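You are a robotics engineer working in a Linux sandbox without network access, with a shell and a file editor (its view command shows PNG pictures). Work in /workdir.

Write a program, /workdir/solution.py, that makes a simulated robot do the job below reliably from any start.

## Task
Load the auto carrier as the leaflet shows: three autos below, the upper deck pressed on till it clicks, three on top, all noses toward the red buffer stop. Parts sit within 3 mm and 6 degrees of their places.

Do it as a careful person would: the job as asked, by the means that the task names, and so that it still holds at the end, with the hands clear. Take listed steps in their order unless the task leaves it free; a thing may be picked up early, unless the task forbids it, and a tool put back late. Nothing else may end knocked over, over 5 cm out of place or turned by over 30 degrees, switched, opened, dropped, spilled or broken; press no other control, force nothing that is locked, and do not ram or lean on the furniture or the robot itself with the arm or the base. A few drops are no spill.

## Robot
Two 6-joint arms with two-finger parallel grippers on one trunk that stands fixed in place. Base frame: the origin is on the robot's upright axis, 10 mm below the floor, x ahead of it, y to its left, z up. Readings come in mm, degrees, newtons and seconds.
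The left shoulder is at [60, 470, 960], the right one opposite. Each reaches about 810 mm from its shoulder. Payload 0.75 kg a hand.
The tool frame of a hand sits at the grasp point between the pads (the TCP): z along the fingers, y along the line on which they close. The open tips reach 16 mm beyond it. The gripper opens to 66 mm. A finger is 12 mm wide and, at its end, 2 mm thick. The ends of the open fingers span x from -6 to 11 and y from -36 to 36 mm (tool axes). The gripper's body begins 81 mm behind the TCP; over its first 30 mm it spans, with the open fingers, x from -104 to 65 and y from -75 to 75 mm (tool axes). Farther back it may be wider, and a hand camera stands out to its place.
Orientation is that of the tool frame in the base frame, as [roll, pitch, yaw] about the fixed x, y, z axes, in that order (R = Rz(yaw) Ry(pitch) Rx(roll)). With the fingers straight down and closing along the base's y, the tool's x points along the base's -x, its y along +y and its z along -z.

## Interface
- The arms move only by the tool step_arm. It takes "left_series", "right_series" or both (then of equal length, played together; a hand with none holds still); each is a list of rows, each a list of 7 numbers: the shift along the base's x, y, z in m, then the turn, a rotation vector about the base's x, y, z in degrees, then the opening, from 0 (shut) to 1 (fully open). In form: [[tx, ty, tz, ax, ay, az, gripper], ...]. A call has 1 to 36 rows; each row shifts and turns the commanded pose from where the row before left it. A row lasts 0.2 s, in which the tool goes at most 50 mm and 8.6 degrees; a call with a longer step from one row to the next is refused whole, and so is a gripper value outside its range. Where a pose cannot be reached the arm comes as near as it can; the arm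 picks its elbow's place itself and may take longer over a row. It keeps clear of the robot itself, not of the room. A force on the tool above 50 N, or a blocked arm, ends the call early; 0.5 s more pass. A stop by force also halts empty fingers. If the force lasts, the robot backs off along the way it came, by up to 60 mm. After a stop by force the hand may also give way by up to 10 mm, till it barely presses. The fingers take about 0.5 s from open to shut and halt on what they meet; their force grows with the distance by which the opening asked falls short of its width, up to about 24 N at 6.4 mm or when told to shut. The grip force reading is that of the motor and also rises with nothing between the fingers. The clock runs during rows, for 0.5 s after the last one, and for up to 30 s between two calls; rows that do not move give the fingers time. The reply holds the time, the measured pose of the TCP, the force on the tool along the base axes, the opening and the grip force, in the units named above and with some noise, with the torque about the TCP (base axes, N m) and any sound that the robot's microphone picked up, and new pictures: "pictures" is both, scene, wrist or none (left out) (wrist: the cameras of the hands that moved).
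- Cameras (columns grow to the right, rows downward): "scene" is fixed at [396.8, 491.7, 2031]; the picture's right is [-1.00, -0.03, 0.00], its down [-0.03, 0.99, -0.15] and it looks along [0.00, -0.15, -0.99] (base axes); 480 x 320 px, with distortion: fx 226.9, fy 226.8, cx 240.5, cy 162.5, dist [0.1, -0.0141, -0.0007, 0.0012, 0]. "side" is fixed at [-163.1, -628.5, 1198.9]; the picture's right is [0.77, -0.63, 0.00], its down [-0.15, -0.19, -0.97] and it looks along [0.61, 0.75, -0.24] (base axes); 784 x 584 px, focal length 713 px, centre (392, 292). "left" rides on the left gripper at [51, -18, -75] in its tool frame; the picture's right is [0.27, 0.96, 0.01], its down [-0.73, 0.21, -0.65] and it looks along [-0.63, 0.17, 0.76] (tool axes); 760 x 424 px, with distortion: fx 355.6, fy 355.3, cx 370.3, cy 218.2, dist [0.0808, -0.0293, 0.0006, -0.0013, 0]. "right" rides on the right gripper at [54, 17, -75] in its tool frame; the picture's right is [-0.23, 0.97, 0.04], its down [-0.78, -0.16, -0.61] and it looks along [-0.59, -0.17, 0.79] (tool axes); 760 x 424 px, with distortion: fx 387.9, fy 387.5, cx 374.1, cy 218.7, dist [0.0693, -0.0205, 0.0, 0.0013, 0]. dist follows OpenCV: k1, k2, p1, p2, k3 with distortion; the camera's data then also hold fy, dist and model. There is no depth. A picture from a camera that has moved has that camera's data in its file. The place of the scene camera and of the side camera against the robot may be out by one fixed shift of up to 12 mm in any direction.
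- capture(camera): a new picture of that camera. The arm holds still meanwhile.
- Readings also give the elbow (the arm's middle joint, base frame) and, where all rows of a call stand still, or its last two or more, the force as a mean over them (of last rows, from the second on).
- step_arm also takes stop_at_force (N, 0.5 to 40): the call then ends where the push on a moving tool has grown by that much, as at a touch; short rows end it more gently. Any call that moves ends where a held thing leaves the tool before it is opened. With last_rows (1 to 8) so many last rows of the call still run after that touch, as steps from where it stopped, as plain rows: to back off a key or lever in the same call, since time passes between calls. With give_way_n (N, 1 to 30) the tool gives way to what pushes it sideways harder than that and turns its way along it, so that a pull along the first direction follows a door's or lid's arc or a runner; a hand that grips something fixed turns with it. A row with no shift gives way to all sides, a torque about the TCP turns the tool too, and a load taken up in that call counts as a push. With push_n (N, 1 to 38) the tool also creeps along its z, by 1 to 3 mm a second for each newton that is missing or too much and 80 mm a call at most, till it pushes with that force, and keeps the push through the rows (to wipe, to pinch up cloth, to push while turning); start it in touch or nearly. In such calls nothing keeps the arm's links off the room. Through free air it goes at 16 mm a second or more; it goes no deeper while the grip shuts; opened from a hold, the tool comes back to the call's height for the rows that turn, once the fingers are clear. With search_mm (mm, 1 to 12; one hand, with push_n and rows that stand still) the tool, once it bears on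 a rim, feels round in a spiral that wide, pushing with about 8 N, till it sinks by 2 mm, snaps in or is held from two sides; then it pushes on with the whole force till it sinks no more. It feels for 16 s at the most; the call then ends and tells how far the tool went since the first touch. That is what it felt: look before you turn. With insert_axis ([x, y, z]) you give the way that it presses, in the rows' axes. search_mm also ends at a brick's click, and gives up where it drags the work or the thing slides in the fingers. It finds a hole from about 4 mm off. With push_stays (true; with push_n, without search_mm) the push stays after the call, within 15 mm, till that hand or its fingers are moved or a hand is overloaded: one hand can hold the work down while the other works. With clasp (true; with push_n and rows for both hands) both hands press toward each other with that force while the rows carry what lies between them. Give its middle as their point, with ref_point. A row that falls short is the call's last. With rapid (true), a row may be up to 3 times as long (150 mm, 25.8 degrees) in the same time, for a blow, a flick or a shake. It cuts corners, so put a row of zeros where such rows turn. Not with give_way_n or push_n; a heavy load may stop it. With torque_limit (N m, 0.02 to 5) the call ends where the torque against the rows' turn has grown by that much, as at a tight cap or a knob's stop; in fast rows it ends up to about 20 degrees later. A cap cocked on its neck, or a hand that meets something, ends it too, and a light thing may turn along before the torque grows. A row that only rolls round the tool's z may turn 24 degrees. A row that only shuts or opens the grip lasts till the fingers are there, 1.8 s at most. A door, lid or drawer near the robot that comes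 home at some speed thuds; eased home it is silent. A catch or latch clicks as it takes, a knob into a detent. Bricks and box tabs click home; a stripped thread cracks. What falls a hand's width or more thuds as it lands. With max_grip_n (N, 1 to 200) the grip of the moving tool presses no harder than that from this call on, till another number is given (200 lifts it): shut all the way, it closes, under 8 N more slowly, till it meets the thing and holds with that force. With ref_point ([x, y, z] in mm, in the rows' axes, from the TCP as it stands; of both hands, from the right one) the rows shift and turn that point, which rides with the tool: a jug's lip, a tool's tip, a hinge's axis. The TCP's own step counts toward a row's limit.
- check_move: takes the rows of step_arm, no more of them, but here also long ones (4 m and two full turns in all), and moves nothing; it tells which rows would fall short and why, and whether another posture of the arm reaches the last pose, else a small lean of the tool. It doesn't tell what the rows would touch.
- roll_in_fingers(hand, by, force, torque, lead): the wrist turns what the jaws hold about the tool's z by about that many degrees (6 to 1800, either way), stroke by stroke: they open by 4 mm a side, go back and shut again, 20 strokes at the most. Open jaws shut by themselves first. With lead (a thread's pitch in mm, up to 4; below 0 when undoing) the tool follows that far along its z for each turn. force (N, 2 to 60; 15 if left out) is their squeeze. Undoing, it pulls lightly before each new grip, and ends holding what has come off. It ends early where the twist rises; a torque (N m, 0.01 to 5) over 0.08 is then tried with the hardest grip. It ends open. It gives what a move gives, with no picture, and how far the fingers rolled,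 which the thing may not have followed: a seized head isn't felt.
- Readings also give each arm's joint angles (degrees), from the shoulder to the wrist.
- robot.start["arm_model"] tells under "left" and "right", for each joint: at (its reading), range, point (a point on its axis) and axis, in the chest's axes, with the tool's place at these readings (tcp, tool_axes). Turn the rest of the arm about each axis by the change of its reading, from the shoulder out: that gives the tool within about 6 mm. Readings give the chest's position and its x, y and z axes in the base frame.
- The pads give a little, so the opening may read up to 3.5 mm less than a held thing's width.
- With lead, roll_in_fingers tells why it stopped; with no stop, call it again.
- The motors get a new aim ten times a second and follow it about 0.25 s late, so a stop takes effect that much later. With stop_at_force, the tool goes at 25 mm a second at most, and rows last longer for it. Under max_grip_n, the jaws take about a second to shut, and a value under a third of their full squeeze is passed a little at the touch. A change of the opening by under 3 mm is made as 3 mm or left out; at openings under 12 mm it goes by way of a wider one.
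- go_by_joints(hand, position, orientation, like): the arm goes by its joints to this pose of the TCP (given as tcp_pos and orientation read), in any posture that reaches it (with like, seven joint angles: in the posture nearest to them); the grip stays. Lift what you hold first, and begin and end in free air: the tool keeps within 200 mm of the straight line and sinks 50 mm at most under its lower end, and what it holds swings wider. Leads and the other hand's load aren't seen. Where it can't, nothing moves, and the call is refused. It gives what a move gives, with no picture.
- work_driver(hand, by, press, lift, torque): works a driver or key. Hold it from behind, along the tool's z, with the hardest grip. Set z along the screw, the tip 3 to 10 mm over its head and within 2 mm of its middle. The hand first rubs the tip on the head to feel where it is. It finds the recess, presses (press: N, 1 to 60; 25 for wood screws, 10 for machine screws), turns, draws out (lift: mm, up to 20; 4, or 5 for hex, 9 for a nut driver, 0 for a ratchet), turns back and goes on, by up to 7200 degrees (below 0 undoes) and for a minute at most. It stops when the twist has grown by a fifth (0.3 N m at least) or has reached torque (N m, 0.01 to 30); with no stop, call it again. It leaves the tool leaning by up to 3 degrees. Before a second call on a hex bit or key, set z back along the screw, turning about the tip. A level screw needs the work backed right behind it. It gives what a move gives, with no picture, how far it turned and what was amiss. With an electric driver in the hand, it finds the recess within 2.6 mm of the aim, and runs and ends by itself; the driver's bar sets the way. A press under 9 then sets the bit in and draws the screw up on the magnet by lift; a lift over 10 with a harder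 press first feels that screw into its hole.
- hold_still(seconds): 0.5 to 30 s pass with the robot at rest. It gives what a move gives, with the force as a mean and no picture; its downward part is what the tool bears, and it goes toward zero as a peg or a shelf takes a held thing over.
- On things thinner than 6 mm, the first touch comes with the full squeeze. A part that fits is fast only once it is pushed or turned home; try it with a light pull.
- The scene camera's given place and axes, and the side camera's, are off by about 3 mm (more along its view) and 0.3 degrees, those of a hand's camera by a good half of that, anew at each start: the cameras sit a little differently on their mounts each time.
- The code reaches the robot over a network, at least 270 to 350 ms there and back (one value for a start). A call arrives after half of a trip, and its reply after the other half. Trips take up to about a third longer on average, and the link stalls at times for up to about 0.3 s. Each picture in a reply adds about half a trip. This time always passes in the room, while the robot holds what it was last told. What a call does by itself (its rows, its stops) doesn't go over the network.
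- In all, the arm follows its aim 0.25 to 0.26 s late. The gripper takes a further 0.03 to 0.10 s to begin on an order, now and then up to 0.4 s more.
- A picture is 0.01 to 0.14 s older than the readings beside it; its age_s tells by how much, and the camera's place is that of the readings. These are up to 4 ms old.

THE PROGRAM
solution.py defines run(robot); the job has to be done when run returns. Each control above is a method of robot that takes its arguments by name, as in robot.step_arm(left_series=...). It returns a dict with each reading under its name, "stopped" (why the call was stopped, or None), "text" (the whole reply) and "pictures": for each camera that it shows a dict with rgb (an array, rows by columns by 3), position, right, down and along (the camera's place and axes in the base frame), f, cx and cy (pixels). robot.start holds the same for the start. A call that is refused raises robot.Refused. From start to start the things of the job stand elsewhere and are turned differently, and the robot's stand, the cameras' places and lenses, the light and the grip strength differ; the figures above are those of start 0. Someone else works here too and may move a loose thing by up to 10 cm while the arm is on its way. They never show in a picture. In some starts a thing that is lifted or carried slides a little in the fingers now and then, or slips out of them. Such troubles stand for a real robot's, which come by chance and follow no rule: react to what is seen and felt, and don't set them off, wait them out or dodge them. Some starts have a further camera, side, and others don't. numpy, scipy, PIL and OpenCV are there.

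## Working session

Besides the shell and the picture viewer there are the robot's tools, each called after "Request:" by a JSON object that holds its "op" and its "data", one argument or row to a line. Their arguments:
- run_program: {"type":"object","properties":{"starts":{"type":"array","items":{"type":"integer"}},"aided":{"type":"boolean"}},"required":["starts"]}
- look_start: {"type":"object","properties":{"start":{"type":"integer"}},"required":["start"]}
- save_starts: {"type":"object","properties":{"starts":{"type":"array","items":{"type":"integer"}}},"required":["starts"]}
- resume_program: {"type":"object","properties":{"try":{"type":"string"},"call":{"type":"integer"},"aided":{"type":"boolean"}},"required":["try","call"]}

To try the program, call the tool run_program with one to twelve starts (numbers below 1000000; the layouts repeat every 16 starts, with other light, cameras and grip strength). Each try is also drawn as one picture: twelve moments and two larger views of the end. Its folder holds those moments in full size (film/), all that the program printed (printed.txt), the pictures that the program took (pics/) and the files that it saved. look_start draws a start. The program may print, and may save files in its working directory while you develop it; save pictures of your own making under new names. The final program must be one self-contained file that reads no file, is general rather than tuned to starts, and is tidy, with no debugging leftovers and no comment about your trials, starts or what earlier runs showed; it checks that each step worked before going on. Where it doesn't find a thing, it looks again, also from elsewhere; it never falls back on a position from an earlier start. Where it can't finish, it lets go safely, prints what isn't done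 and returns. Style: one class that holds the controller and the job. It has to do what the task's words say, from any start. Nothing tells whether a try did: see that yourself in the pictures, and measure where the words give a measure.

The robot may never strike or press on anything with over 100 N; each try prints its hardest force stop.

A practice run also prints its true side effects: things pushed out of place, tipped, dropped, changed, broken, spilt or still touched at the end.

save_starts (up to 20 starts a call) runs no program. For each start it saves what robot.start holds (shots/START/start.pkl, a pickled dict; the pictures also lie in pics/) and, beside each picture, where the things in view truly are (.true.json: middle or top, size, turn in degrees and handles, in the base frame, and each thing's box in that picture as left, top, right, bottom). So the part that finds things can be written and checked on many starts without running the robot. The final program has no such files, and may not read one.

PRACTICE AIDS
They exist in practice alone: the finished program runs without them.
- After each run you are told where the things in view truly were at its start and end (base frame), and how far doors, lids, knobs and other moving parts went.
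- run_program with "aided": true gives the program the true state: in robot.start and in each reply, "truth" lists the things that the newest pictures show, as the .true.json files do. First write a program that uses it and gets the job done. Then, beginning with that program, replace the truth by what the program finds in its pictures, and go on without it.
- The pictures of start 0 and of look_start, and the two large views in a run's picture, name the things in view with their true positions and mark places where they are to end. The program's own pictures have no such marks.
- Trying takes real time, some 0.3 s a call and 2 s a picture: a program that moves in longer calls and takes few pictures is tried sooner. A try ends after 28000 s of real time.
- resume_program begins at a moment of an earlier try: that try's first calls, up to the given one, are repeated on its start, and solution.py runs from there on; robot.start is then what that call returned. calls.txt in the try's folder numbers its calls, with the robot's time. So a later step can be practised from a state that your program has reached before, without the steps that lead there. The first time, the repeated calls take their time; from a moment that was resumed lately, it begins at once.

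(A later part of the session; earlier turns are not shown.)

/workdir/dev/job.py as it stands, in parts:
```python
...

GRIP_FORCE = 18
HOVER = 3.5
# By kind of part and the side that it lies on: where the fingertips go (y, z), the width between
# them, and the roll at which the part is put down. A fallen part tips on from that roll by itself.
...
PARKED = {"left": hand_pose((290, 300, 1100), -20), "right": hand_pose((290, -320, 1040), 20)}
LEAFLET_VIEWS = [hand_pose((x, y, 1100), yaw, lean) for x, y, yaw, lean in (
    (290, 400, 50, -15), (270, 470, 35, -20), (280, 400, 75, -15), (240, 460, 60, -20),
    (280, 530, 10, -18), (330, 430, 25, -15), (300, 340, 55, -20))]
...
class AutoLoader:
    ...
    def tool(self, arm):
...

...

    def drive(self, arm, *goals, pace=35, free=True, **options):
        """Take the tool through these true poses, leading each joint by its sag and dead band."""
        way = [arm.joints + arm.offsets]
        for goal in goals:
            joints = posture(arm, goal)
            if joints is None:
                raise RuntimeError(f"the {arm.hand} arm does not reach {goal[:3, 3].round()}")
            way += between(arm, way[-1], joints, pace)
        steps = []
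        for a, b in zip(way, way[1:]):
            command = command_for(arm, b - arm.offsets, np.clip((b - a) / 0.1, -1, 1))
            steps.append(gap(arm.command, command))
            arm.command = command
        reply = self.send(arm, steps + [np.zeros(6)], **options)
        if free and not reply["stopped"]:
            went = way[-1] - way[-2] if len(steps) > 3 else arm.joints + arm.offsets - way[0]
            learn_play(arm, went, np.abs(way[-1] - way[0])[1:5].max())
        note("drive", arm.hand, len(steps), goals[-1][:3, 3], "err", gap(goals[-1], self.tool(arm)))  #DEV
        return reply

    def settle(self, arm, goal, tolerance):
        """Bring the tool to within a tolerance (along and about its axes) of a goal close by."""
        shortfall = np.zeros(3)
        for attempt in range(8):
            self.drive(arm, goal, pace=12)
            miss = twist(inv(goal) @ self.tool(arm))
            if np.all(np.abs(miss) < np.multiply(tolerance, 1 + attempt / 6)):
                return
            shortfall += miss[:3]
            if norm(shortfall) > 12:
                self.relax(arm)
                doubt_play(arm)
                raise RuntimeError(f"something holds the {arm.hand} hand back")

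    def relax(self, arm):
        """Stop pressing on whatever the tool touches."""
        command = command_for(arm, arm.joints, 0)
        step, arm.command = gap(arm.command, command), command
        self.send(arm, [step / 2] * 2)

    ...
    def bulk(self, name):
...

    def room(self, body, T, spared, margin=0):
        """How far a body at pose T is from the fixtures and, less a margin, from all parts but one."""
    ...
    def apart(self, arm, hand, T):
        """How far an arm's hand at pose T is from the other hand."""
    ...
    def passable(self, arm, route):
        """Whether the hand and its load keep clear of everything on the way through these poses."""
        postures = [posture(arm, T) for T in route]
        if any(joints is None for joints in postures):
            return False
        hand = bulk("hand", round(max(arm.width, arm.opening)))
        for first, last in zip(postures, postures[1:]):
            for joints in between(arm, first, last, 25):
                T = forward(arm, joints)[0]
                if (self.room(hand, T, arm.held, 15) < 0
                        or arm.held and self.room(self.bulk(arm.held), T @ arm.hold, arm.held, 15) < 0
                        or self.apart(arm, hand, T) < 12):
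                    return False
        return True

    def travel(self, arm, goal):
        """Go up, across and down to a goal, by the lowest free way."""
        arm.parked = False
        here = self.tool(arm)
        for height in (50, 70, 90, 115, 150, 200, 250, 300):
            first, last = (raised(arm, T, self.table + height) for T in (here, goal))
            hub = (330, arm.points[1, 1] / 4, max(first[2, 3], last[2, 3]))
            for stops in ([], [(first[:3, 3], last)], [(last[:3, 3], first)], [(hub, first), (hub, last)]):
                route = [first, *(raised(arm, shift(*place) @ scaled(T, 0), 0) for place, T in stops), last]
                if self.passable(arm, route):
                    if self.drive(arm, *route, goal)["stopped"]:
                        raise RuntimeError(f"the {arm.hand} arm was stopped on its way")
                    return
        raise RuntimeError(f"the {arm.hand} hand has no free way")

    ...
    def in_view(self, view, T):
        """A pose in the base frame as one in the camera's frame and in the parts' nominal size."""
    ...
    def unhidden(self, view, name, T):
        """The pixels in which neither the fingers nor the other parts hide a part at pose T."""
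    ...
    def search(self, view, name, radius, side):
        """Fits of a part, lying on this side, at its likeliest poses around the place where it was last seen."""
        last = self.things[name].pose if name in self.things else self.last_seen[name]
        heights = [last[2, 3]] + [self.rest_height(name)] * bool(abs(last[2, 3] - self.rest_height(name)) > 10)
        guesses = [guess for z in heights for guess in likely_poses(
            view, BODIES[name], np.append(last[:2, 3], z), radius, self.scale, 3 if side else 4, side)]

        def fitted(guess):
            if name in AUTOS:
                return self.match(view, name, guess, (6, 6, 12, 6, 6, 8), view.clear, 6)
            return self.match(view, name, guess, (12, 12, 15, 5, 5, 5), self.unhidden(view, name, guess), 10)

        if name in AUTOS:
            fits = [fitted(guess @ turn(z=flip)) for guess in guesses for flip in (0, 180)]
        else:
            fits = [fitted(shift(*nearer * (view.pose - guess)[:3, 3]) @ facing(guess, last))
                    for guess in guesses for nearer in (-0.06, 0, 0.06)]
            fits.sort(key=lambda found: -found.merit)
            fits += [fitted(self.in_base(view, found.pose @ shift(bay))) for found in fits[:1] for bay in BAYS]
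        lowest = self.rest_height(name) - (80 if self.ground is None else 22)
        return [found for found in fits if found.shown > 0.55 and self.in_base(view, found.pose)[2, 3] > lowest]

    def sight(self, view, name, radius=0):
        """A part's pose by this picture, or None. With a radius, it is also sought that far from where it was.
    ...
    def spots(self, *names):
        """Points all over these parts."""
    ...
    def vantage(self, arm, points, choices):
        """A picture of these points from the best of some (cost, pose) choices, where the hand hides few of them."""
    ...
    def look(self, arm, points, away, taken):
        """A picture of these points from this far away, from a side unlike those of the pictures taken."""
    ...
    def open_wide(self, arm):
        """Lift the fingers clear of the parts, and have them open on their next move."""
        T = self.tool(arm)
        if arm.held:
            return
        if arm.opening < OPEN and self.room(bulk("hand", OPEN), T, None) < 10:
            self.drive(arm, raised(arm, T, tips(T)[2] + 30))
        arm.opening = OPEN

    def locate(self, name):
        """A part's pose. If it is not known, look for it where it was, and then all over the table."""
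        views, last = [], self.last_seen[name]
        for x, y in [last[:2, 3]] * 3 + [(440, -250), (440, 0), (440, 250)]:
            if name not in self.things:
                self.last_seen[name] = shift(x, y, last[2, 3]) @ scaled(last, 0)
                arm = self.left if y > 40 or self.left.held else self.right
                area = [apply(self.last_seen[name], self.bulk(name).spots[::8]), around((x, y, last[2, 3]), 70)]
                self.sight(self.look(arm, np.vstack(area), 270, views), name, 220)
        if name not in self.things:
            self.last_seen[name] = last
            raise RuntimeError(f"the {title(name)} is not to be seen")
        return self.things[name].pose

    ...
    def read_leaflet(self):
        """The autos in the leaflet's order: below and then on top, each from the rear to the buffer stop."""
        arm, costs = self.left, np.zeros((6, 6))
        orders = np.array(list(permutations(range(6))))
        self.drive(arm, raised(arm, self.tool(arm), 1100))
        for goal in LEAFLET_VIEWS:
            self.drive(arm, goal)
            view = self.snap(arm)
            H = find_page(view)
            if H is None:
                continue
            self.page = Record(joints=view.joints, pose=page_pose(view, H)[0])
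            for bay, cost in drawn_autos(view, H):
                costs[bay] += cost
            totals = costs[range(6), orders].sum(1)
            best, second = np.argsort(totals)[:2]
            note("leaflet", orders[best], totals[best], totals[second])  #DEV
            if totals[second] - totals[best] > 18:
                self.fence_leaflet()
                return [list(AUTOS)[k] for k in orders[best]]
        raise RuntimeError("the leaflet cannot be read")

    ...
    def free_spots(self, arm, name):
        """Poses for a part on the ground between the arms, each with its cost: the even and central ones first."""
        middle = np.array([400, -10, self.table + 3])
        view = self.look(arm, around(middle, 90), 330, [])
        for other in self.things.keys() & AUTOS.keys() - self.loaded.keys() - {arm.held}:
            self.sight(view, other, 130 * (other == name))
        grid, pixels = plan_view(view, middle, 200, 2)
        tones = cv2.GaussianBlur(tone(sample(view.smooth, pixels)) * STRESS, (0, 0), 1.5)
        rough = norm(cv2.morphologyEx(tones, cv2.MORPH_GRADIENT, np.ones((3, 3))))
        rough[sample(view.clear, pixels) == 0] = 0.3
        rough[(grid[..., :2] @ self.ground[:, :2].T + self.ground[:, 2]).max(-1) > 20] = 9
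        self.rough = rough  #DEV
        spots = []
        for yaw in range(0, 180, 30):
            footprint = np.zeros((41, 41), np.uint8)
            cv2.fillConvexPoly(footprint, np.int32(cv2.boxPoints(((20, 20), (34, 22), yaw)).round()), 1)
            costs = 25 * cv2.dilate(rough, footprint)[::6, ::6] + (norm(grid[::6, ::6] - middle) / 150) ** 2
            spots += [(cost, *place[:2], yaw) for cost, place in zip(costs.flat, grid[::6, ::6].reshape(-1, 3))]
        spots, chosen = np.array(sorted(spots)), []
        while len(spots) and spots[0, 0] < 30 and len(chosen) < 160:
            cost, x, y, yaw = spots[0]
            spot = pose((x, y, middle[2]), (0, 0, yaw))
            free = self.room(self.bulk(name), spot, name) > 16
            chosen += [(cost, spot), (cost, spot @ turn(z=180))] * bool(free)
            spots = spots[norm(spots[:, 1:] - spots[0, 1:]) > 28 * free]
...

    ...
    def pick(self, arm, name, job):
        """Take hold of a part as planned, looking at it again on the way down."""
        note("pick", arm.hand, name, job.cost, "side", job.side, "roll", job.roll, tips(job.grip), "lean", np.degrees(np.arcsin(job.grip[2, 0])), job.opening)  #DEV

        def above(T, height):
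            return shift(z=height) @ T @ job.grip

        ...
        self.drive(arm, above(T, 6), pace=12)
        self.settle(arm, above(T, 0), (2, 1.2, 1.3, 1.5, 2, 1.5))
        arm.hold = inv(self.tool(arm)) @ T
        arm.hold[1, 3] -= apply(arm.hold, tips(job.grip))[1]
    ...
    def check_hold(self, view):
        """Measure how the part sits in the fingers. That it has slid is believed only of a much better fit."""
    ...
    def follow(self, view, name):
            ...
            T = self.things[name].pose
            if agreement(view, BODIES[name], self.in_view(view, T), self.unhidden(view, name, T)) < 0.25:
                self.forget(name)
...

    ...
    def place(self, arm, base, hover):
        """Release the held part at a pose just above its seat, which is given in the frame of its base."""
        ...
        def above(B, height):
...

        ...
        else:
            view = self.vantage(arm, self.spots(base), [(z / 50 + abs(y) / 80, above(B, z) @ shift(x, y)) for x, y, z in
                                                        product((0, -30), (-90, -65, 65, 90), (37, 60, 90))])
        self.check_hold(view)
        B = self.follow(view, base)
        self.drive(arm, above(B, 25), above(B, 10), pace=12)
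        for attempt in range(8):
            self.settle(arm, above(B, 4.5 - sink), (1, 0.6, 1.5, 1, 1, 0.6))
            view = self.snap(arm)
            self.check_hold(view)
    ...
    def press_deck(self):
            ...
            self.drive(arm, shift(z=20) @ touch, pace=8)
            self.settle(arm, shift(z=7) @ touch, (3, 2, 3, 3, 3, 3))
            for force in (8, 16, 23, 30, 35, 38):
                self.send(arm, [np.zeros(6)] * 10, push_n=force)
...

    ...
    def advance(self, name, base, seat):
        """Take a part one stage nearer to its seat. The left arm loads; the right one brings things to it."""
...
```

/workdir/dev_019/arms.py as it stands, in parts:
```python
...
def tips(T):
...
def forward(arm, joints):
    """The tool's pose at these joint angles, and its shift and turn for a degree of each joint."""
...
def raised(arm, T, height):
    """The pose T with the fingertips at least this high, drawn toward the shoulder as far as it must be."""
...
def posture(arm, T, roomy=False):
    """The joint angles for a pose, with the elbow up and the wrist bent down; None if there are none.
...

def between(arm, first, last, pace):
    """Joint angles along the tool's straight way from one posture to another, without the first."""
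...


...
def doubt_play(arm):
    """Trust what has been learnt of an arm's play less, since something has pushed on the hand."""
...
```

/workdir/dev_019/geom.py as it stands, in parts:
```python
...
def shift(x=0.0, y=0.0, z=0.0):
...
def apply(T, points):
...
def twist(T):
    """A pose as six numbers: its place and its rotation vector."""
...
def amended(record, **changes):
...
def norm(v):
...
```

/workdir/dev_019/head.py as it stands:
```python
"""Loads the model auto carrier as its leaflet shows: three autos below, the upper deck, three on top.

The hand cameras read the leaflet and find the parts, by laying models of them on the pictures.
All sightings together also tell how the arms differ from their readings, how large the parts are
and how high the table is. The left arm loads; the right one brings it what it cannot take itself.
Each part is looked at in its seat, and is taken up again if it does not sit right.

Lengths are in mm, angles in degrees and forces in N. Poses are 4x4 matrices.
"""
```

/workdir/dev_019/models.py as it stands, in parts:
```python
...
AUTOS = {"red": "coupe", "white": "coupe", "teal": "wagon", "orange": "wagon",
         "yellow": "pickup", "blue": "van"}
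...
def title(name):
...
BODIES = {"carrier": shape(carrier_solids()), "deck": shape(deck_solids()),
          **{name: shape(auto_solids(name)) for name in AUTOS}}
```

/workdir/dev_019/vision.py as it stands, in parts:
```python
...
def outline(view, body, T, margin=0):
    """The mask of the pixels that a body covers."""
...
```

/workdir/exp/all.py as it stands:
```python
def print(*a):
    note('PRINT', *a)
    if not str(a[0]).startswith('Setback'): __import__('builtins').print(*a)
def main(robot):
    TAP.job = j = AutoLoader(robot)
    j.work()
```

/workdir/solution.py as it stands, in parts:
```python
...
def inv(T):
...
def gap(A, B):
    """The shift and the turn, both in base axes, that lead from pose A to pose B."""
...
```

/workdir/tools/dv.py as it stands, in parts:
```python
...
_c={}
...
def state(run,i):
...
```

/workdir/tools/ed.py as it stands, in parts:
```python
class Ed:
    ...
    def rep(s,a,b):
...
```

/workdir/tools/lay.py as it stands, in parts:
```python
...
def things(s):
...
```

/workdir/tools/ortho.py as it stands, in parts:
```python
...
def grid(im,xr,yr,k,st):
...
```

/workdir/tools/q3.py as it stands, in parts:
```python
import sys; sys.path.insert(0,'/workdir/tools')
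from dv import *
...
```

```bash
cd /workdir; export OMP_NUM_THREADS=1 OPENBLAS_NUM_THREADS=1; tools/n.sh 019_start45 319 341 "drive|see " | cut -c1-70 | head -14; cat > /tmp/e.py <<'E'
import sys; sys.path.insert(0,'/workdir/tools')
from ed import Ed
with Ed('dev/job.py') as e:
    e.rep('''    def drive(self, arm, *goals, pace=35, free=True, **options):
        """Take the tool through these true poses, leading each joint by its sag and dead band."""''',
'''    def drive(self, arm, *goals, pace=12, free=True, swing=60):
        """Take the tool through these true poses, leading each joint by its sag and dead band.

        No joint may turn by more than swing from one pose to the next.
        """''')
    e.rep('''            if joints is None:
                raise RuntimeError(f"the {arm.hand} arm does not reach''','''            if joints is None or np.abs(joints - way[-1]).max() > swing:
                raise RuntimeError(f"the {arm.hand} arm does not reach''')
    e.rep('steps + [np.zeros(6)], **options)','steps + [np.zeros(6)])')
    e.rep('''                if self.passable(arm, route):
                    if self.drive(arm, *route, goal)["stopped"]:''','''                if self.passable(arm, route) and akin(arm, last, goal):
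                    if self.drive(arm, *route, goal, pace=35, swing=360)["stopped"]:''')
    e.rep('self.drive(arm, raised(arm, T, tips(T)[2] + 30))','self.drive(arm, raised(arm, T, tips(T)[2] + 30), pace=35)')
    e.rep('''        self.drive(arm, raised(arm, self.tool(arm), 1100))
        for goal in LEAFLET_VIEWS:
            self.drive(arm, goal)''','''        self.drive(arm, raised(arm, self.tool(arm), 1100), pace=35)
        for goal in LEAFLET_VIEWS:
            self.drive(arm, goal, pace=35, swing=360)''')
    e.s=e.s.replace(', pace=12)',')')
    e.between('''        hand = bulk("hand", round(max(arm.width, arm.opening)))''','    def travel(','''        hand = bulk("hand", round(max(arm.width, arm.opening)))
        bodies = [(hand, np.eye(4))] + ([(self.bulk(arm.held), arm.hold)] if arm.held else [])
        for first, last in zip(postures, postures[1:]):
            for joints in between(arm, first, last, 25):
                T = forward(arm, joints)[0]
                if self.apart(arm, hand, T) < 12 or any(
                        self.room(body, T @ U, arm.held, 15) < 0 or self.trespasses(body, T @ U) for body, U in bodies):
                    return False
        return True

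    def outside(self, points):
        """How far these points lie outside the ground on which the job's parts were found."""
        return (points[..., :2] @ self.ground[:, :2].T + self.ground[:, 2]).max(-1)

    def trespasses(self, body, T):
        """Whether a body at pose T is low over the rest of the table, where other things stand."""
        points = apply(T, body.spots[::3])
        return self.ground is not None and np.any((self.outside(points) > 30) & (points[:, 2] < self.table + 75))

''')
    e.rep('rough[(grid[..., :2] @ self.ground[:, :2].T + self.ground[:, 2]).max(-1) > 20] = 9','rough[self.outside(grid) > 20] = 9')
    e.rep('''        last = self.things[name].pose if name in self.things else self.last_seen[name]
''','''        if held := view.arm.held:
            cover = outline(view, BODIES[held], self.in_view(view, self.things[held].pose), 8)
            view = amended(view, clear=view.clear & (1 - cover))
        last = self.things[name].pose if name in self.things else self.last_seen[name]
''')
    e.rep('''self.sight(self.look(arm, np.vstack(area), 270, views), name, 220)''','''self.sight(self.look(arm, np.vstack(area), 270 if name in AUTOS else 340, views), name, 220)''')
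    e.rep('self.unhidden(view, name, T)) < 0.25:','self.unhidden(view, name, T)) < 0.34:')
    e.between('''            view = self.vantage(arm, self.spots(base), [(z / 50''','        self.check_hold(view)\n        B = self.follow','''            asides = [(z / 50 + abs(y) / 80, above(B, z) @ shift(x, y))
                      for x, y, z in product((0, -30), (-90, -65, 65, 90), (37, 60, 90))]
            view = self.vantage(arm, self.spots(base), [aside for aside in asides if akin(arm, aside[1], above(B, 0))])
''')
    e.rep('''        self.settle(arm, above(T, 0), (2, 1.2, 1.3, 1.5, 2, 1.5))
''','''        if not self.settle(arm, above(T, 0), GRIP_TOLERANCE):
            T = shift(z=np.clip(gap(above(T, -2), self.tool(arm))[2], 0, 7)) @ T
            if not self.settle(arm, above(T, 0), GRIP_TOLERANCE):
                raise RuntimeError(f"something keeps the fingers from the {title(name)}")
''')
    e.rep('''        """Take hold of a part as planned, looking at it again on the way down."""''','''        """Take hold of a part as planned, looking at it again on the way down.

        If the fingers meet the ground early, the part lies that much higher than it looked.
        """''')
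    e.rep('GRIP_FORCE = 18\n','GRIP_FORCE = 18\nGRIP_TOLERANCE = (2, 1.2, 1.3, 1.5, 2, 1.5)\n')
    e.between('    def settle(self, arm, goal, tolerance):','    def relax(','''    def settle(self, arm, goal, tolerance):
        """Bring the tool to within a tolerance (along and about its axes) of a goal close by; False if held back."""
        shortfall = np.zeros(3)
        for attempt in range(8):
            self.drive(arm, goal)
            miss = twist(inv(goal) @ self.tool(arm))
            if np.all(np.abs(miss) < np.multiply(tolerance, 1 + attempt / 6)):
                break
            shortfall += miss[:3]
            if norm(shortfall) > 12:
                self.relax(arm)
                doubt_play(arm)
                return False
        return True

''')
    e.rep('''            self.settle(arm, above(B, 4.5 - sink), (1, 0.6, 1.5, 1, 1, 0.6))
''','''            if not self.settle(arm, above(B, 4.5 - sink), (1, 0.6, 1.5, 1, 1, 0.6)):
                raise RuntimeError(f"something keeps the {title(name)} from its seat")
''')
    e.rep('''            self.settle(arm, shift(z=7) @ touch, (3, 2, 3, 3, 3, 3))
''','''            if not self.settle(arm, shift(z=7) @ touch, (3, 2, 3, 3, 3, 3)):
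                raise RuntimeError("something keeps the fingers from the deck")
''')
with Ed('dev/arms.py') as e:
    e.rep('def between(arm,','''def akin(arm, A, B):
    """Whether the arm gets from near one pose to another without swinging a joint round."""
    first, last = posture(arm, raised(arm, A, 0)), posture(arm, B)
    return first is not None and last is not None and np.abs(last - first).max() < 55


def between(arm,''')
E
python3 /tmp/e.py; grep -n "pace=" dev/job.py | cut -c1-130
```

```text
319 hold 1 0.49 0.75 150 [ 0.31 -0.26 -0.55 0.34 0.52 -0.09]
322 hold 1 0.53 0.75 167 [ 0.06 0.02 0.04 0.14 -0.21 -0.91]
322 miss [ 0.83 -0.67 2.89 0.83 -0.22 2.67]
323 miss [-2.16 -0.3 -2.61 -2.15 -0.49 -2.51]
325 hold 1 0.53 0.74 166 [ 0.03 0.02 0.04 0.12 -0.05 0.03]
325 miss [-0.42 -0.73 0.69 -0.42 -0.61 0.86]
326 miss [ 0.06 -1.33 -1.12 0.06 -1.39 -1.13]
330 hold 1 0.49 0.71 165 [-0.26 -0.84 -0.38 0.25 0.59 1.07]
330 miss [-1.25 -1.01 1.44 -1.24 -1.71 1.87]
332 hold 1 0.55 0.74 174 [ 0.34 0.74 0.53 -0.39 -0.63 -1.07]
332 miss [0.16 0.37 3.99 0.17 0.97 3.6 ]
333 miss [-0.51 1.4 -1.49 -0.51 1.29 -1.49]
337 hold 1 0.51 0.73 172 [-0.09 -0.98 -0.15 -0.24 0.24 0.85]
337 miss [-1.09 -1.36 2.5 -1.09 -1.8 2.82]
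80:    def drive(self, arm, *goals, pace=12, free=True, swing=60):
176:                    if self.drive(arm, *route, goal, pace=35, swing=360)["stopped"]:
428:            self.drive(arm, raised(arm, T, tips(T)[2] + 30), pace=35)
451:        self.drive(arm, raised(arm, self.tool(arm), 1100), pace=35)
453:            self.drive(arm, goal, pace=35, swing=360)
742:        self.drive(arm, raised(arm, shift(*32 * way / max(way[2], 0.3)) @ T, 0), pace=10)
749:            self.drive(arm, shift(z=-depth) @ top, pace=4, free=False)
822:                self.drive(arm, above(B, -sink), pace=4, free=False)
837:            self.drive(arm, shift(z=20) @ touch, pace=8)
847:            self.drive(arm, shift(z=30) @ touch, pace=8)
```

```bash
cd /workdir; export OMP_NUM_THREADS=1 OPENBLAS_NUM_THREADS=1; cat > tools/q4.py <<'E'
# dry run of place() for the deck, up to its first picture
import sys; sys.path.insert(0,'/workdir/tools')
from dv import *
import dv
np.set_printoptions(precision=0,suppress=True)
class Stop(Exception): pass
for run in sys.argv[1:]:
    run=run[5:];dv._c.clear()
    i=[int(l.split()[0]) for l in open(f'runs/{run}/notes.txt') if 'pick left deck' in l][0]
    j=state(run,i);a=j.left;log=[]
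    def drive(arm,*goals,**k):
        q=[arm.joints+arm.offsets]+[posture(arm,g) for g in goals];arm.joints=q[-1]-arm.offsets
        log.append((int(max(tips(g)[2] for g in goals)-j.table),int(np.abs(np.diff(q,axis=0)).max())));return {'stopped':None}
    def pick(arm,name,job):
        arm.joints=posture(arm,job.poses[0]@job.grip)-arm.offsets;arm.held=name;arm.hold=inv(job.grip);arm.job=job;arm.width=33;arm.opening=0
        r=arm.other;r.held=None;r.joints=posture(r,PARKED['right']);r.parked=True;j.fin=posture(arm,job.poses[1]@job.grip)
    def snap(arm): raise Stop
    j.drive,j.pick,j.snap=drive,pick,snap
    try: j.advance('deck','carrier',np.eye(4))
    except Stop: print(run[-2:],log,int(np.abs(a.joints+a.offsets-j.fin).max()),end='; ')
E
python3 tools/q4.py runs/019_*; python3 tools/build.py dev exp/all.py; python3 -c "import solution"; cp -r dev dev_020
```

```text
44 [(150, 179)] 25; Traceback (most recent call last):
  File "/workdir/tools/q4.py", line 19, in <module>
    try: j.advance('deck','carrier',np.eye(4))
         ~~~~~~~~~^^^^^^^^^^^^^^^^^^^^^^^^^^^^
  File "/workdir/dev/job.py", line 880, in advance
    takes = {arm.hand: self.takes(arm, name) for arm in self.arms}
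                       ~~~~~~~~~~^^^^^^^^^^^
  File "/workdir/dev/job.py", line 609, in takes
    source = self.things[name].pose
             ~~~~~~~~~~~^^^^^^
KeyError: 'deck'
```

```bash
cd /workdir; export OMP_NUM_THREADS=1 OPENBLAS_NUM_THREADS=1; python3 tools/q4.py runs/019_start4[6-9] runs/019_start5*
```

```text
46 [(150, 244)] 13; 47 [(200, 231)] 22; 48 [(96, 48)] 29; 49 [(116, 186)] 22; 50 [(115, 25)] 36; 51 [(115, 38)] 20; 52 [(146, 93)] 15; 53 [(200, 291)] 17; 54 [(71, 72)] 27; 56 [(95, 20)] 21; 
```

Request:
{"op": "run_program", "data": {
  "starts": [53,55,57,58,59,60,61,62,63,64,65,66],
  "aided": true
}}

```text
start 53: the program ran to its end; ended at 741 s after 345 calls; force stops 0; side effects: none; picture: runs/020_start53/film.png
truly, at the start (base frame, mm): auto carrier middle [474.0, 223.0, 825.0], turned 145.0 degrees; red model coupe middle [483.0, -235.0, 819.0], turned 53.0 degrees; teal model wagon middle [512.0, -25.0, 819.0], turned -22.0 degrees; yellow model pickup middle [442.0, -6.0, 819.0], turned 152.0 degrees; blue model van middle [515.0, -109.0, 819.0], turned 38.0 degrees; white model coupe middle [541.0, -164.0, 819.0], turned 4.0 degrees; orange model wagon middle [470.0, -165.0, 819.0], turned -138.0 degrees; upper deck middle [587.0, -83.0, 824.0], turned 99.0 degrees; board of autos middle [529.0, -93.0, 807.0], turned -81.0 degrees; sliding door of the long model boxcar middle [640.0, 281.0, 837.0], slid to 0.0 (shut 0.0, open 25.0); long model boxcar middle [656.0, 284.0, 833.0], turned -78.0 degrees; plain end truck of the long model boxcar middle [669.0, 221.0, 814.0], turned to 0.0 degrees (shut -15.0, open 15.0); brake end truck of the long model boxcar middle [642.0, 347.0, 814.0], turned to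 0.0 degrees (shut -15.0, open 15.0); roofwalk model boxcar middle [695.0, 277.0, 833.0], turned -78.0 degrees; heavily chipped model boxcar middle [732.0, 285.0, 833.0], turned -78.0 degrees; paint-stained mixing cup middle [713.0, 385.0, 824.0], turned -79.0 degrees
truly, at the end (base frame, mm): auto carrier middle [476.0, 225.0, 825.0], turned 146.0 degrees; red model coupe middle [534.0, 186.0, 848.0], turned 146.0 degrees; teal model wagon middle [475.0, 225.0, 848.0], turned 146.0 degrees; yellow model pickup middle [416.0, 265.0, 847.0], turned 146.0 degrees; blue model van middle [534.0, 185.0, 870.0], turned 146.0 degrees; white model coupe middle [475.0, 224.0, 870.0], turned 146.0 degrees; orange model wagon middle [416.0, 264.0, 870.0], turned 147.0 degrees; upper deck middle [475.0, 225.0, 853.0], turned 146.0 degrees; board of autos middle [529.0, -93.0, 807.0], turned -81.0 degrees; sliding door of the long model boxcar middle [640.0, 281.0, 837.0], slid to 0.0 (shut 0.0, open 25.0)
truly, parts that move: sliding door of the long model boxcar slides from 0 (shut) to 25 (open) mm: 0 at the start, 0 to 0 on the way, 0 at the end; plain end truck of the long model boxcar turns from -15 (shut) to 15 (open) degrees: 0 at the start, 0 to 0 on the way, 0 at the end; brake end truck of the long model boxcar turns from -15 (shut) to 15 (open) degrees: 0 at the start, 0 to 0 on the way, 0 at the end; tweezer leg turns from 0 (shut) to 3 (open) degrees: -0 at the start, -0 to -0 on the way, -0 at the end; outer plain end wheelset of the long model boxcar turns from 0 (shut) to 360 (open) degrees: 0 at the start, 0 to 0 on the way, 0 at the end; inner brake end wheelset of the long model boxcar turns from 0 (shut) to 360 (open) degrees: 0 at the start, 0 to 0 on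 the way, 0 at the end; outer brake end wheelset of the long model boxcar turns from 0 (shut) to 360 (open) degrees: 0 at the start, 0 to 0 on the way, 0 at the end; inner plain end wheelset of the long model boxcar turns from 0 (shut) to 360 (open) degrees: 0 at the start, 0 to 0 on the way, 0 at the end
The carrier is loaded.
calls 345 pics 92 real 833 cpu 79

start 55: the program ran to its end; ended at 641 s after 266 calls; force stops 0; side effects: none; picture: runs/020_start55/film.png
truly, at the start (base frame, mm): auto carrier middle [447.0, 225.0, 815.0], turned 107.0 degrees; red model coupe middle [465.0, -250.0, 809.0], turned -124.0 degrees; orange model wagon middle [405.0, -59.0, 809.0], turned -69.0 degrees; yellow model pickup middle [464.0, -49.0, 809.0], turned 91.0 degrees; blue model van middle [473.0, -153.0, 809.0], turned -89.0 degrees; white model coupe middle [400.0, -228.0, 809.0], turned 130.0 degrees; teal model wagon middle [420.0, -135.0, 809.0], turned -82.0 degrees; upper deck middle [543.0, -176.0, 814.0], turned 104.0 degrees; sliding door of the long model boxcar middle [608.0, 191.0, 827.0], slid to 0.0 (shut 0.0, open 25.0); board of autos middle [474.0, -145.0, 798.0], turned -87.0 degrees; long model boxcar middle [624.0, 193.0, 823.0], turned -82.0 degrees; plain end truck of the long model boxcar middle [633.0, 130.0, 804.0], turned to 0.0 degrees (shut -15.0, open 15.0); brake end truck of the long model boxcar middle [615.0, 256.0, 804.0], turned to -0.0 degrees (shut -15.0, open 15.0); roofwalk model boxcar middle [663.0, 183.0, 824.0], turned -82.0 degrees; heavily chipped model boxcar middle [700.0, 189.0, 823.0], turned -83.0 degrees; paint-stained mixing cup middle [688.0, 290.0, 814.0], turned -83.0 degrees
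truly, at the end (base frame, mm): auto carrier middle [452.0, 224.0, 815.0], turned 108.0 degrees; red model coupe middle [473.0, 155.0, 838.0], turned 108.0 degrees; orange model wagon middle [451.0, 224.0, 838.0], turned 108.0 degrees; yellow model pickup middle [429.0, 294.0, 838.0], turned 108.0 degrees; blue model van middle [473.0, 156.0, 863.0], turned 111.0 degrees; white model coupe middle [452.0, 224.0, 861.0], turned 108.0 degrees; teal model wagon middle [429.0, 293.0, 861.0], turned 108.0 degrees; upper deck middle [452.0, 224.0, 843.0], turned 108.0 degrees; board of autos middle [475.0, -145.0, 798.0], turned -87.0 degrees; auto carrier leaflet middle [382.0, 613.0, 917.0], turned -76.0 degrees; model auto transporter middle [686.0, -280.0, 896.0], turned -123.0 degrees; sliding door of the long model boxcar middle [608.0, 191.0, 827.0], slid to 0.0 (shut 0.0, open 25.0); brake end truck of the long model boxcar middle [615.0, 256.0, 804.0], turned to -0.0 degrees (shut -15.0, open 15.0)
truly, parts that move: sliding door of the long model boxcar slides from 0 (shut) to 25 (open) mm: 0 at the start, 0 to 0 on the way, 0 at the end; plain end truck of the long model boxcar turns from -15 (shut) to 15 (open) degrees: 0 at the start, 0 to 0 on the way, 0 at the end; brake end truck of the long model boxcar turns from -15 (shut) to 15 (open) degrees: -0 at the start, -0 to -0 on the way, -0 at the end; tweezer leg turns from 0 (shut) to 3 (open) degrees: -0 at the start, -0 to -0 on the way, -0 at the end; inner plain end wheelset of the long model boxcar turns from 0 (shut) to 360 (open) degrees: 0 at the start, 0 to 0 on the way, 0 at the end; inner brake end wheelset of the long model boxcar turns from 0 (shut) to 360 (open) degrees: 0 at the start, 0 to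 0 on the way, 0 at the end; outer brake end wheelset of the long model boxcar turns from 0 (shut) to 360 (open) degrees: 0 at the start, 0 to 0 on the way, 0 at the end; outer plain end wheelset of the long model boxcar turns from 0 (shut) to 360 (open) degrees: 0 at the start, 0 to 0 on the way, 0 at the end
The carrier is loaded.
calls 266 pics 71 real 727 cpu 78

start 57: the program ran to its end; ended at 595 s after 272 calls; force stops 0; side effects: none; picture: runs/020_start57/film.png
truly, at the start (base frame, mm): auto carrier middle [467.0, 260.0, 811.0], turned 106.0 degrees; red model coupe middle [521.0, -202.0, 806.0], turned -40.0 degrees; teal model wagon middle [439.0, -65.0, 804.0], turned 9.0 degrees; yellow model pickup middle [516.0, -137.0, 806.0], turned -29.0 degrees; blue model van middle [458.0, -190.0, 804.0], turned 8.0 degrees; white model coupe middle [430.0, 13.0, 806.0], turned 107.0 degrees; orange model wagon middle [484.0, -1.0, 806.0], turned -61.0 degrees; upper deck middle [571.0, -90.0, 810.0], turned 105.0 degrees; board of autos middle [517.0, -99.0, 795.0], turned -80.0 degrees; sliding door of the long model boxcar middle [620.0, 303.0, 824.0], slid to 0.0 (shut 0.0, open 25.0); long model boxcar middle [635.0, 306.0, 821.0], turned -79.0 degrees; plain end truck of the long model boxcar middle [648.0, 243.0, 801.0], turned to 0.0 degrees (shut -15.0, open 15.0); brake end truck of the long model boxcar middle [623.0, 369.0, 801.0], turned to 0.0 degrees (shut -15.0, open 15.0); roofwalk model boxcar middle [674.0, 298.0, 820.0], turned -79.0 degrees; model auto transporter middle [722.0, -175.0, 893.0], turned -87.0 degrees; tweezer leg middle [677.0, -8.0, 796.0], turned to -0.0 degrees (shut 0.0, open 3.0)
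truly, at the end (base frame, mm): auto carrier middle [468.0, 260.0, 811.0], turned 106.0 degrees; red model coupe middle [487.0, 193.0, 834.0], turned 106.0 degrees; teal model wagon middle [468.0, 260.0, 834.0], turned 107.0 degrees; yellow model pickup middle [448.0, 328.0, 834.0], turned 106.0 degrees; blue model van middle [488.0, 194.0, 858.0], turned 104.0 degrees; white model coupe middle [467.0, 260.0, 856.0], turned 106.0 degrees; orange model wagon middle [448.0, 328.0, 856.0], turned 106.0 degrees; upper deck middle [468.0, 260.0, 839.0], turned 106.0 degrees; board of autos middle [517.0, -100.0, 795.0], turned -80.0 degrees; auto carrier leaflet middle [383.0, 660.0, 924.0], turned -80.0 degrees; sliding door of the long model boxcar middle [620.0, 303.0, 824.0], slid to 0.0 (shut 0.0, open 25.0)
truly, parts that move: sliding door of the long model boxcar slides from 0 (shut) to 25 (open) mm: 0 at the start, 0 to 0 on the way, 0 at the end; plain end truck of the long model boxcar turns from -15 (shut) to 15 (open) degrees: 0 at the start, 0 to 0 on the way, 0 at the end; brake end truck of the long model boxcar turns from -15 (shut) to 15 (open) degrees: 0 at the start, 0 to 0 on the way, 0 at the end; tweezer leg turns from 0 (shut) to 3 (open) degrees: -0 at the start, -0 to -0 on the way, -0 at the end; outer plain end wheelset of the long model boxcar turns from 0 (shut) to 360 (open) degrees: 0 at the start, 0 to 0 on the way, 0 at the end; inner plain end wheelset of the long model boxcar turns from 0 (shut) to 360 (open) degrees: 0 at the start, 0 to 0 on the way, 0 at the end; inner brake end wheelset of the long model boxcar turns from 0 (shut) to 360 (open) degrees: 0 at the start, 0 to 0 on the way, 0 at the end; outer brake end wheelset of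 the long model boxcar turns from 0 (shut) to 360 (open) degrees: 0 at the start, 0 to 0 on the way, 0 at the end
The carrier is loaded.
calls 272 pics 72 real 686 cpu 72

start 58: the program ran to its end; ended at 699 s after 300 calls; force stops 0; side effects: none; picture: runs/020_start58/film.png
truly, at the start (base frame, mm): auto carrier middle [501.0, 160.0, 822.0], turned 38.0 degrees; red model coupe middle [470.0, -294.0, 815.0], turned -31.0 degrees; orange model wagon middle [466.0, -203.0, 815.0], turned 110.0 degrees; yellow model pickup middle [534.0, -268.0, 815.0], turned -89.0 degrees; blue model van middle [476.0, -75.0, 815.0], turned 133.0 degrees; white model coupe middle [525.0, -145.0, 815.0], turned -73.0 degrees; teal model wagon middle [438.0, -116.0, 815.0], turned -61.0 degrees; upper deck middle [578.0, -192.0, 820.0], turned 93.0 degrees; board of autos middle [524.0, -175.0, 804.0], turned -82.0 degrees; sliding door of the long model boxcar middle [659.0, 172.0, 834.0], slid to 0.0 (shut 0.0, open 25.0); long model boxcar middle [676.0, 174.0, 831.0], turned -84.0 degrees; plain end truck of the long model boxcar middle [683.0, 109.0, 810.0], turned to 0.0 degrees (shut -15.0, open 15.0); brake end truck of the long model boxcar middle [668.0, 240.0, 810.0], turned to -0.0 degrees (shut -15.0, open 15.0); roofwalk model boxcar middle [714.0, 163.0, 829.0], turned -84.0 degrees; tweezer leg middle [692.0, -110.0, 805.0], turned to -0.0 degrees (shut 0.0, open 3.0)
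truly, at the end (base frame, mm): auto carrier middle [508.0, 154.0, 822.0], turned 38.0 degrees; red model coupe middle [451.0, 109.0, 845.0], turned 38.0 degrees; orange model wagon middle [507.0, 153.0, 846.0], turned 38.0 degrees; yellow model pickup middle [564.0, 198.0, 846.0], turned 38.0 degrees; blue model van middle [451.0, 109.0, 867.0], turned 38.0 degrees; white model coupe middle [508.0, 154.0, 868.0], turned 38.0 degrees; teal model wagon middle [564.0, 198.0, 869.0], turned 38.0 degrees; upper deck middle [508.0, 154.0, 850.0], turned -142.0 degrees; auto carrier leaflet middle [413.0, 558.0, 928.0], turned -81.0 degrees; board of autos middle [524.0, -176.0, 804.0], turned -82.0 degrees
truly, parts that move: sliding door of the long model boxcar slides from 0 (shut) to 25 (open) mm: 0 at the start, 0 to 0 on the way, -0 at the end; plain end truck of the long model boxcar turns from -15 (shut) to 15 (open) degrees: 0 at the start, 0 to 0 on the way, 0 at the end; brake end truck of the long model boxcar turns from -15 (shut) to 15 (open) degrees: -0 at the start, -0 to -0 on the way, 0 at the end; tweezer leg turns from 0 (shut) to 3 (open) degrees: -0 at the start, -0 to -0 on the way, -0 at the end; inner plain end wheelset of the long model boxcar turns from 0 (shut) to 360 (open) degrees: 0 at the start, 0 to 0.1 on the way, 0.1 at the end; outer plain end wheelset of the long model boxcar turns from 0 (shut) to 360 (open) degrees: 0 at the start, 0 to 0.1 on the way, 0.1 at the end; outer plain end wheelset of the roofwalk model box turns from 0 (shut) to 360 (open) degrees: 0 at the start, 0 to 0.1 on the way, 0.1 at the end; outer brake end wheelset of the heavily chipped mo turns from 0 (shut) to 360 (open) degrees: 0 at the start, 0 to 0.1 on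 the way, 0.1 at the end
The carrier is loaded.
calls 300 pics 77 real 814 cpu 78

start 59: the program ran to its end; ended at 565 s after 252 calls; force stops 0; side effects: none; picture: runs/020_start59/film.png
truly, at the start (base frame, mm): auto carrier middle [450.0, 283.0, 817.0], turned -105.0 degrees; red model coupe middle [346.0, -94.0, 810.0], turned -142.0 degrees; teal model wagon middle [360.0, 48.0, 810.0], turned 18.0 degrees; yellow model pickup middle [428.0, -184.0, 810.0], turned -137.0 degrees; blue model van middle [356.0, -162.0, 810.0], turned 82.0 degrees; white model coupe middle [414.0, -116.0, 810.0], turned -111.0 degrees; orange model wagon middle [362.0, -34.0, 810.0], turned 170.0 degrees; upper deck middle [501.0, -34.0, 815.0], turned 78.0 degrees; board of autos middle [420.0, -65.0, 798.0], turned -93.0 degrees; sliding door of the long model boxcar middle [614.0, 261.0, 827.0], slid to -0.0 (shut 0.0, open 24.0); long model boxcar middle [630.0, 260.0, 824.0], turned -94.0 degrees; model auto transporter middle [619.0, -203.0, 891.0], turned -94.0 degrees; plain end truck of the long model boxcar middle [626.0, 197.0, 805.0], turned to 0.0 degrees (shut -15.0, open 15.0); brake end truck of the long model boxcar middle [634.0, 322.0, 805.0], turned to -0.0 degrees (shut -15.0, open 15.0); roofwalk model boxcar middle [665.0, 242.0, 825.0], turned -94.0 degrees; outer brake end wheelset of the long model boxcar middle [634.0, 331.0, 804.0], turned to 0.0 degrees (shut 0.0, open 360.0)
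truly, at the end (base frame, mm): auto carrier middle [458.0, 280.0, 817.0], turned -106.0 degrees; red model coupe middle [478.0, 355.0, 842.0], turned -106.0 degrees; teal model wagon middle [457.0, 280.0, 842.0], turned -106.0 degrees; yellow model pickup middle [436.0, 206.0, 842.0], turned -106.0 degrees; blue model van middle [479.0, 354.0, 866.0], turned -106.0 degrees; white model coupe middle [457.0, 280.0, 866.0], turned -106.0 degrees; orange model wagon middle [437.0, 206.0, 866.0], turned -106.0 degrees; upper deck middle [458.0, 280.0, 847.0], turned -106.0 degrees; model auto transporter middle [619.0, -203.0, 891.0], turned -94.0 degrees; board of autos middle [420.0, -65.0, 798.0], turned -93.0 degrees; painting stand middle [619.0, -203.0, 854.0], turned -94.0 degrees; sliding door of the long model boxcar middle [614.0, 261.0, 827.0], slid to -0.0 (shut 0.0, open 24.0); kit box lid middle [631.0, -518.0, 843.0], turned -55.0 degrees; long model boxcar middle [630.0, 260.0, 824.0], turned -94.0 degrees
truly, parts that move: sliding door of the long model boxcar slides from 0 (shut) to 24 (open) mm: -0 at the start, -0 to -0 on the way, -0 at the end; plain end truck of the long model boxcar turns from -15 (shut) to 15 (open) degrees: 0 at the start, 0 to 0 on the way, 0 at the end; brake end truck of the long model boxcar turns from -15 (shut) to 15 (open) degrees: -0 at the start, -0 to -0 on the way, -0 at the end; outer brake end wheelset of the long model boxcar turns from 0 (shut) to 360 (open) degrees: 0 at the start, 0 to 0 on the way, 0 at the end; tweezer leg turns from 0 (shut) to 3 (open) degrees: -0 at the start, -0 to -0 on the way, -0 at the end; outer brake end wheelset of the roofwalk model box turns from 0 (shut) to 360 (open) degrees: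 0 at the start, 0 to 0 on the way, 0 at the end; inner brake end wheelset of the long model boxcar turns from 0 (shut) to 360 (open) degrees: 0 at the start, 0 to 0 on the way, 0 at the end; inner plain end wheelset of the long model boxcar turns from 0 (shut) to 360 (open) degrees: 0 at the start, 0 to 0 on the way, 0 at the end
The carrier is loaded.
calls 252 pics 70 real 655 cpu 70

start 60: the program ran to its end; ended at 610 s after 272 calls; force stops 0; side effects: none; picture: runs/020_start60/film.png
truly, at the start (base frame, mm): auto carrier middle [491.0, 179.0, 820.0], turned -127.0 degrees; red model coupe middle [369.0, -32.0, 815.0], turned 73.0 degrees; orange model wagon middle [412.0, -275.0, 815.0], turned -20.0 degrees; yellow model pickup middle [411.0, -30.0, 815.0], turned -85.0 degrees; blue model van middle [439.0, -118.0, 815.0], turned 105.0 degrees; white model coupe middle [460.0, -213.0, 815.0], turned 171.0 degrees; teal model wagon middle [397.0, -127.0, 815.0], turned 94.0 degrees; upper deck middle [516.0, -129.0, 820.0], turned 99.0 degrees; board of autos middle [456.0, -138.0, 804.0], turned -81.0 degrees; sliding door of the long model boxcar middle [675.0, 166.0, 834.0], slid to -0.0 (shut 0.0, open 26.0); tweezer leg middle [646.0, -129.0, 805.0], turned to -0.0 degrees (shut 0.0, open 3.0); plain end truck of the long model boxcar middle [682.0, 98.0, 810.0], turned to 0.0 degrees (shut -15.0, open 15.0); long model boxcar middle [691.0, 164.0, 830.0], turned -98.0 degrees; steel tweezers middle [653.0, -129.0, 802.0], turned 174.0 degrees; model auto transporter middle [678.0, -322.0, 890.0], turned -91.0 degrees; roofwalk model boxcar middle [725.0, 144.0, 829.0], turned -98.0 degrees
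truly, at the end (base frame, mm): auto carrier middle [491.0, 179.0, 820.0], turned -127.0 degrees; red model coupe middle [533.0, 236.0, 843.0], turned -127.0 degrees; orange model wagon middle [492.0, 179.0, 843.0], turned -127.0 degrees; yellow model pickup middle [450.0, 123.0, 843.0], turned -127.0 degrees; blue model van middle [533.0, 235.0, 866.0], turned -127.0 degrees; white model coupe middle [490.0, 181.0, 866.0], turned -128.0 degrees; teal model wagon middle [446.0, 125.0, 866.0], turned -128.0 degrees; upper deck middle [490.0, 180.0, 848.0], turned -128.0 degrees; board of autos middle [457.0, -139.0, 804.0], turned -81.0 degrees; model auto transporter middle [678.0, -322.0, 890.0], turned -91.0 degrees; auto carrier leaflet middle [550.0, 565.0, 927.0], turned -98.0 degrees
truly, parts that move: sliding door of the long model boxcar slides from 0 (shut) to 26 (open) mm: -0 at the start, -0 to -0 on the way, -0 at the end; tweezer leg turns from 0 (shut) to 3 (open) degrees: -0 at the start, -0 to -0 on the way, -0 at the end; plain end truck of the long model boxcar turns from -15 (shut) to 15 (open) degrees: 0 at the start, 0 to 0 on the way, 0 at the end; brake end truck of the long model boxcar turns from -15 (shut) to 15 (open) degrees: 0 at the start, 0 to 0 on the way, 0 at the end; inner brake end wheelset of the long model boxcar turns from 0 (shut) to 360 (open) degrees: 0 at the start, 0 to 0 on the way, 0 at the end; outer brake end wheelset of the long model boxcar turns from 0 (shut) to 360 (open) degrees: 0 at the start, 0 to 0 on the way, 0 at the end; inner plain end wheelset of the long model boxcar turns from 0 (shut) to 360 (open) degrees: 0 at the start, 0 to 0 on the way, 0 at the end; outer plain end wheelset of the long model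 boxcar turns from 0 (shut) to 360 (open) degrees: 0 at the start, 0 to 0 on the way, 0 at the end
The carrier is loaded.
calls 272 pics 75 real 691 cpu 76

start 61: the program ran to its end; ended at 656 s after 288 calls; force stops 0; side effects: none; picture: runs/020_start61/film.png
truly, at the start (base frame, mm): auto carrier middle [466.0, 274.0, 824.0], turned -3.0 degrees; red model coupe middle [360.0, -55.0, 817.0], turned 146.0 degrees; orange model wagon middle [400.0, -295.0, 817.0], turned 105.0 degrees; yellow model pickup middle [408.0, -208.0, 817.0], turned -153.0 degrees; blue model van middle [378.0, -149.0, 817.0], turned -38.0 degrees; white model coupe middle [322.0, -248.0, 817.0], turned -127.0 degrees; teal model wagon middle [425.0, -90.0, 817.0], turned 58.0 degrees; upper deck middle [494.0, -116.0, 822.0], turned -105.0 degrees; sliding door of the long model boxcar middle [624.0, 201.0, 834.0], slid to 0.0 (shut 0.0, open 24.0); board of autos middle [409.0, -170.0, 805.0], turned -95.0 degrees; long model boxcar middle [640.0, 200.0, 831.0], turned -94.0 degrees; plain end truck of the long model boxcar middle [636.0, 137.0, 811.0], turned to 0.0 degrees (shut -15.0, open 15.0); roofwalk model boxcar middle [676.0, 183.0, 831.0], turned -94.0 degrees; heavily chipped model boxcar middle [713.0, 181.0, 831.0], turned -94.0 degrees; model auto transporter middle [586.0, -310.0, 904.0], turned -97.0 degrees; paint-stained mixing cup middle [722.0, 282.0, 822.0], turned -94.0 degrees
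truly, at the end (base frame, mm): auto carrier middle [466.0, 274.0, 824.0], turned -3.0 degrees; red model coupe middle [391.0, 278.0, 848.0], turned -3.0 degrees; orange model wagon middle [466.0, 275.0, 849.0], turned -3.0 degrees; yellow model pickup middle [541.0, 270.0, 849.0], turned -4.0 degrees; blue model van middle [391.0, 277.0, 871.0], turned -3.0 degrees; white model coupe middle [465.0, 275.0, 872.0], turned -3.0 degrees; teal model wagon middle [540.0, 271.0, 873.0], turned -3.0 degrees; upper deck middle [466.0, 274.0, 854.0], turned -3.0 degrees; board of autos middle [409.0, -170.0, 805.0], turned -95.0 degrees; model auto transporter middle [586.0, -310.0, 904.0], turned -97.0 degrees; painting stand middle [586.0, -310.0, 864.0], turned -97.0 degrees; auto carrier leaflet middle [470.0, 586.0, 931.0], turned -94.0 degrees; kit box lid middle [567.0, -581.0, 849.0], turned -99.0 degrees; sliding door of the long model boxcar middle [624.0, 201.0, 834.0], slid to 0.0 (shut 0.0, open 24.0); kit box middle [567.0, -581.0, 831.0], turned -99.0 degrees; tweezer leg middle [632.0, -144.0, 807.0], turned to -0.0 degrees (shut 0.0, open 3.0)
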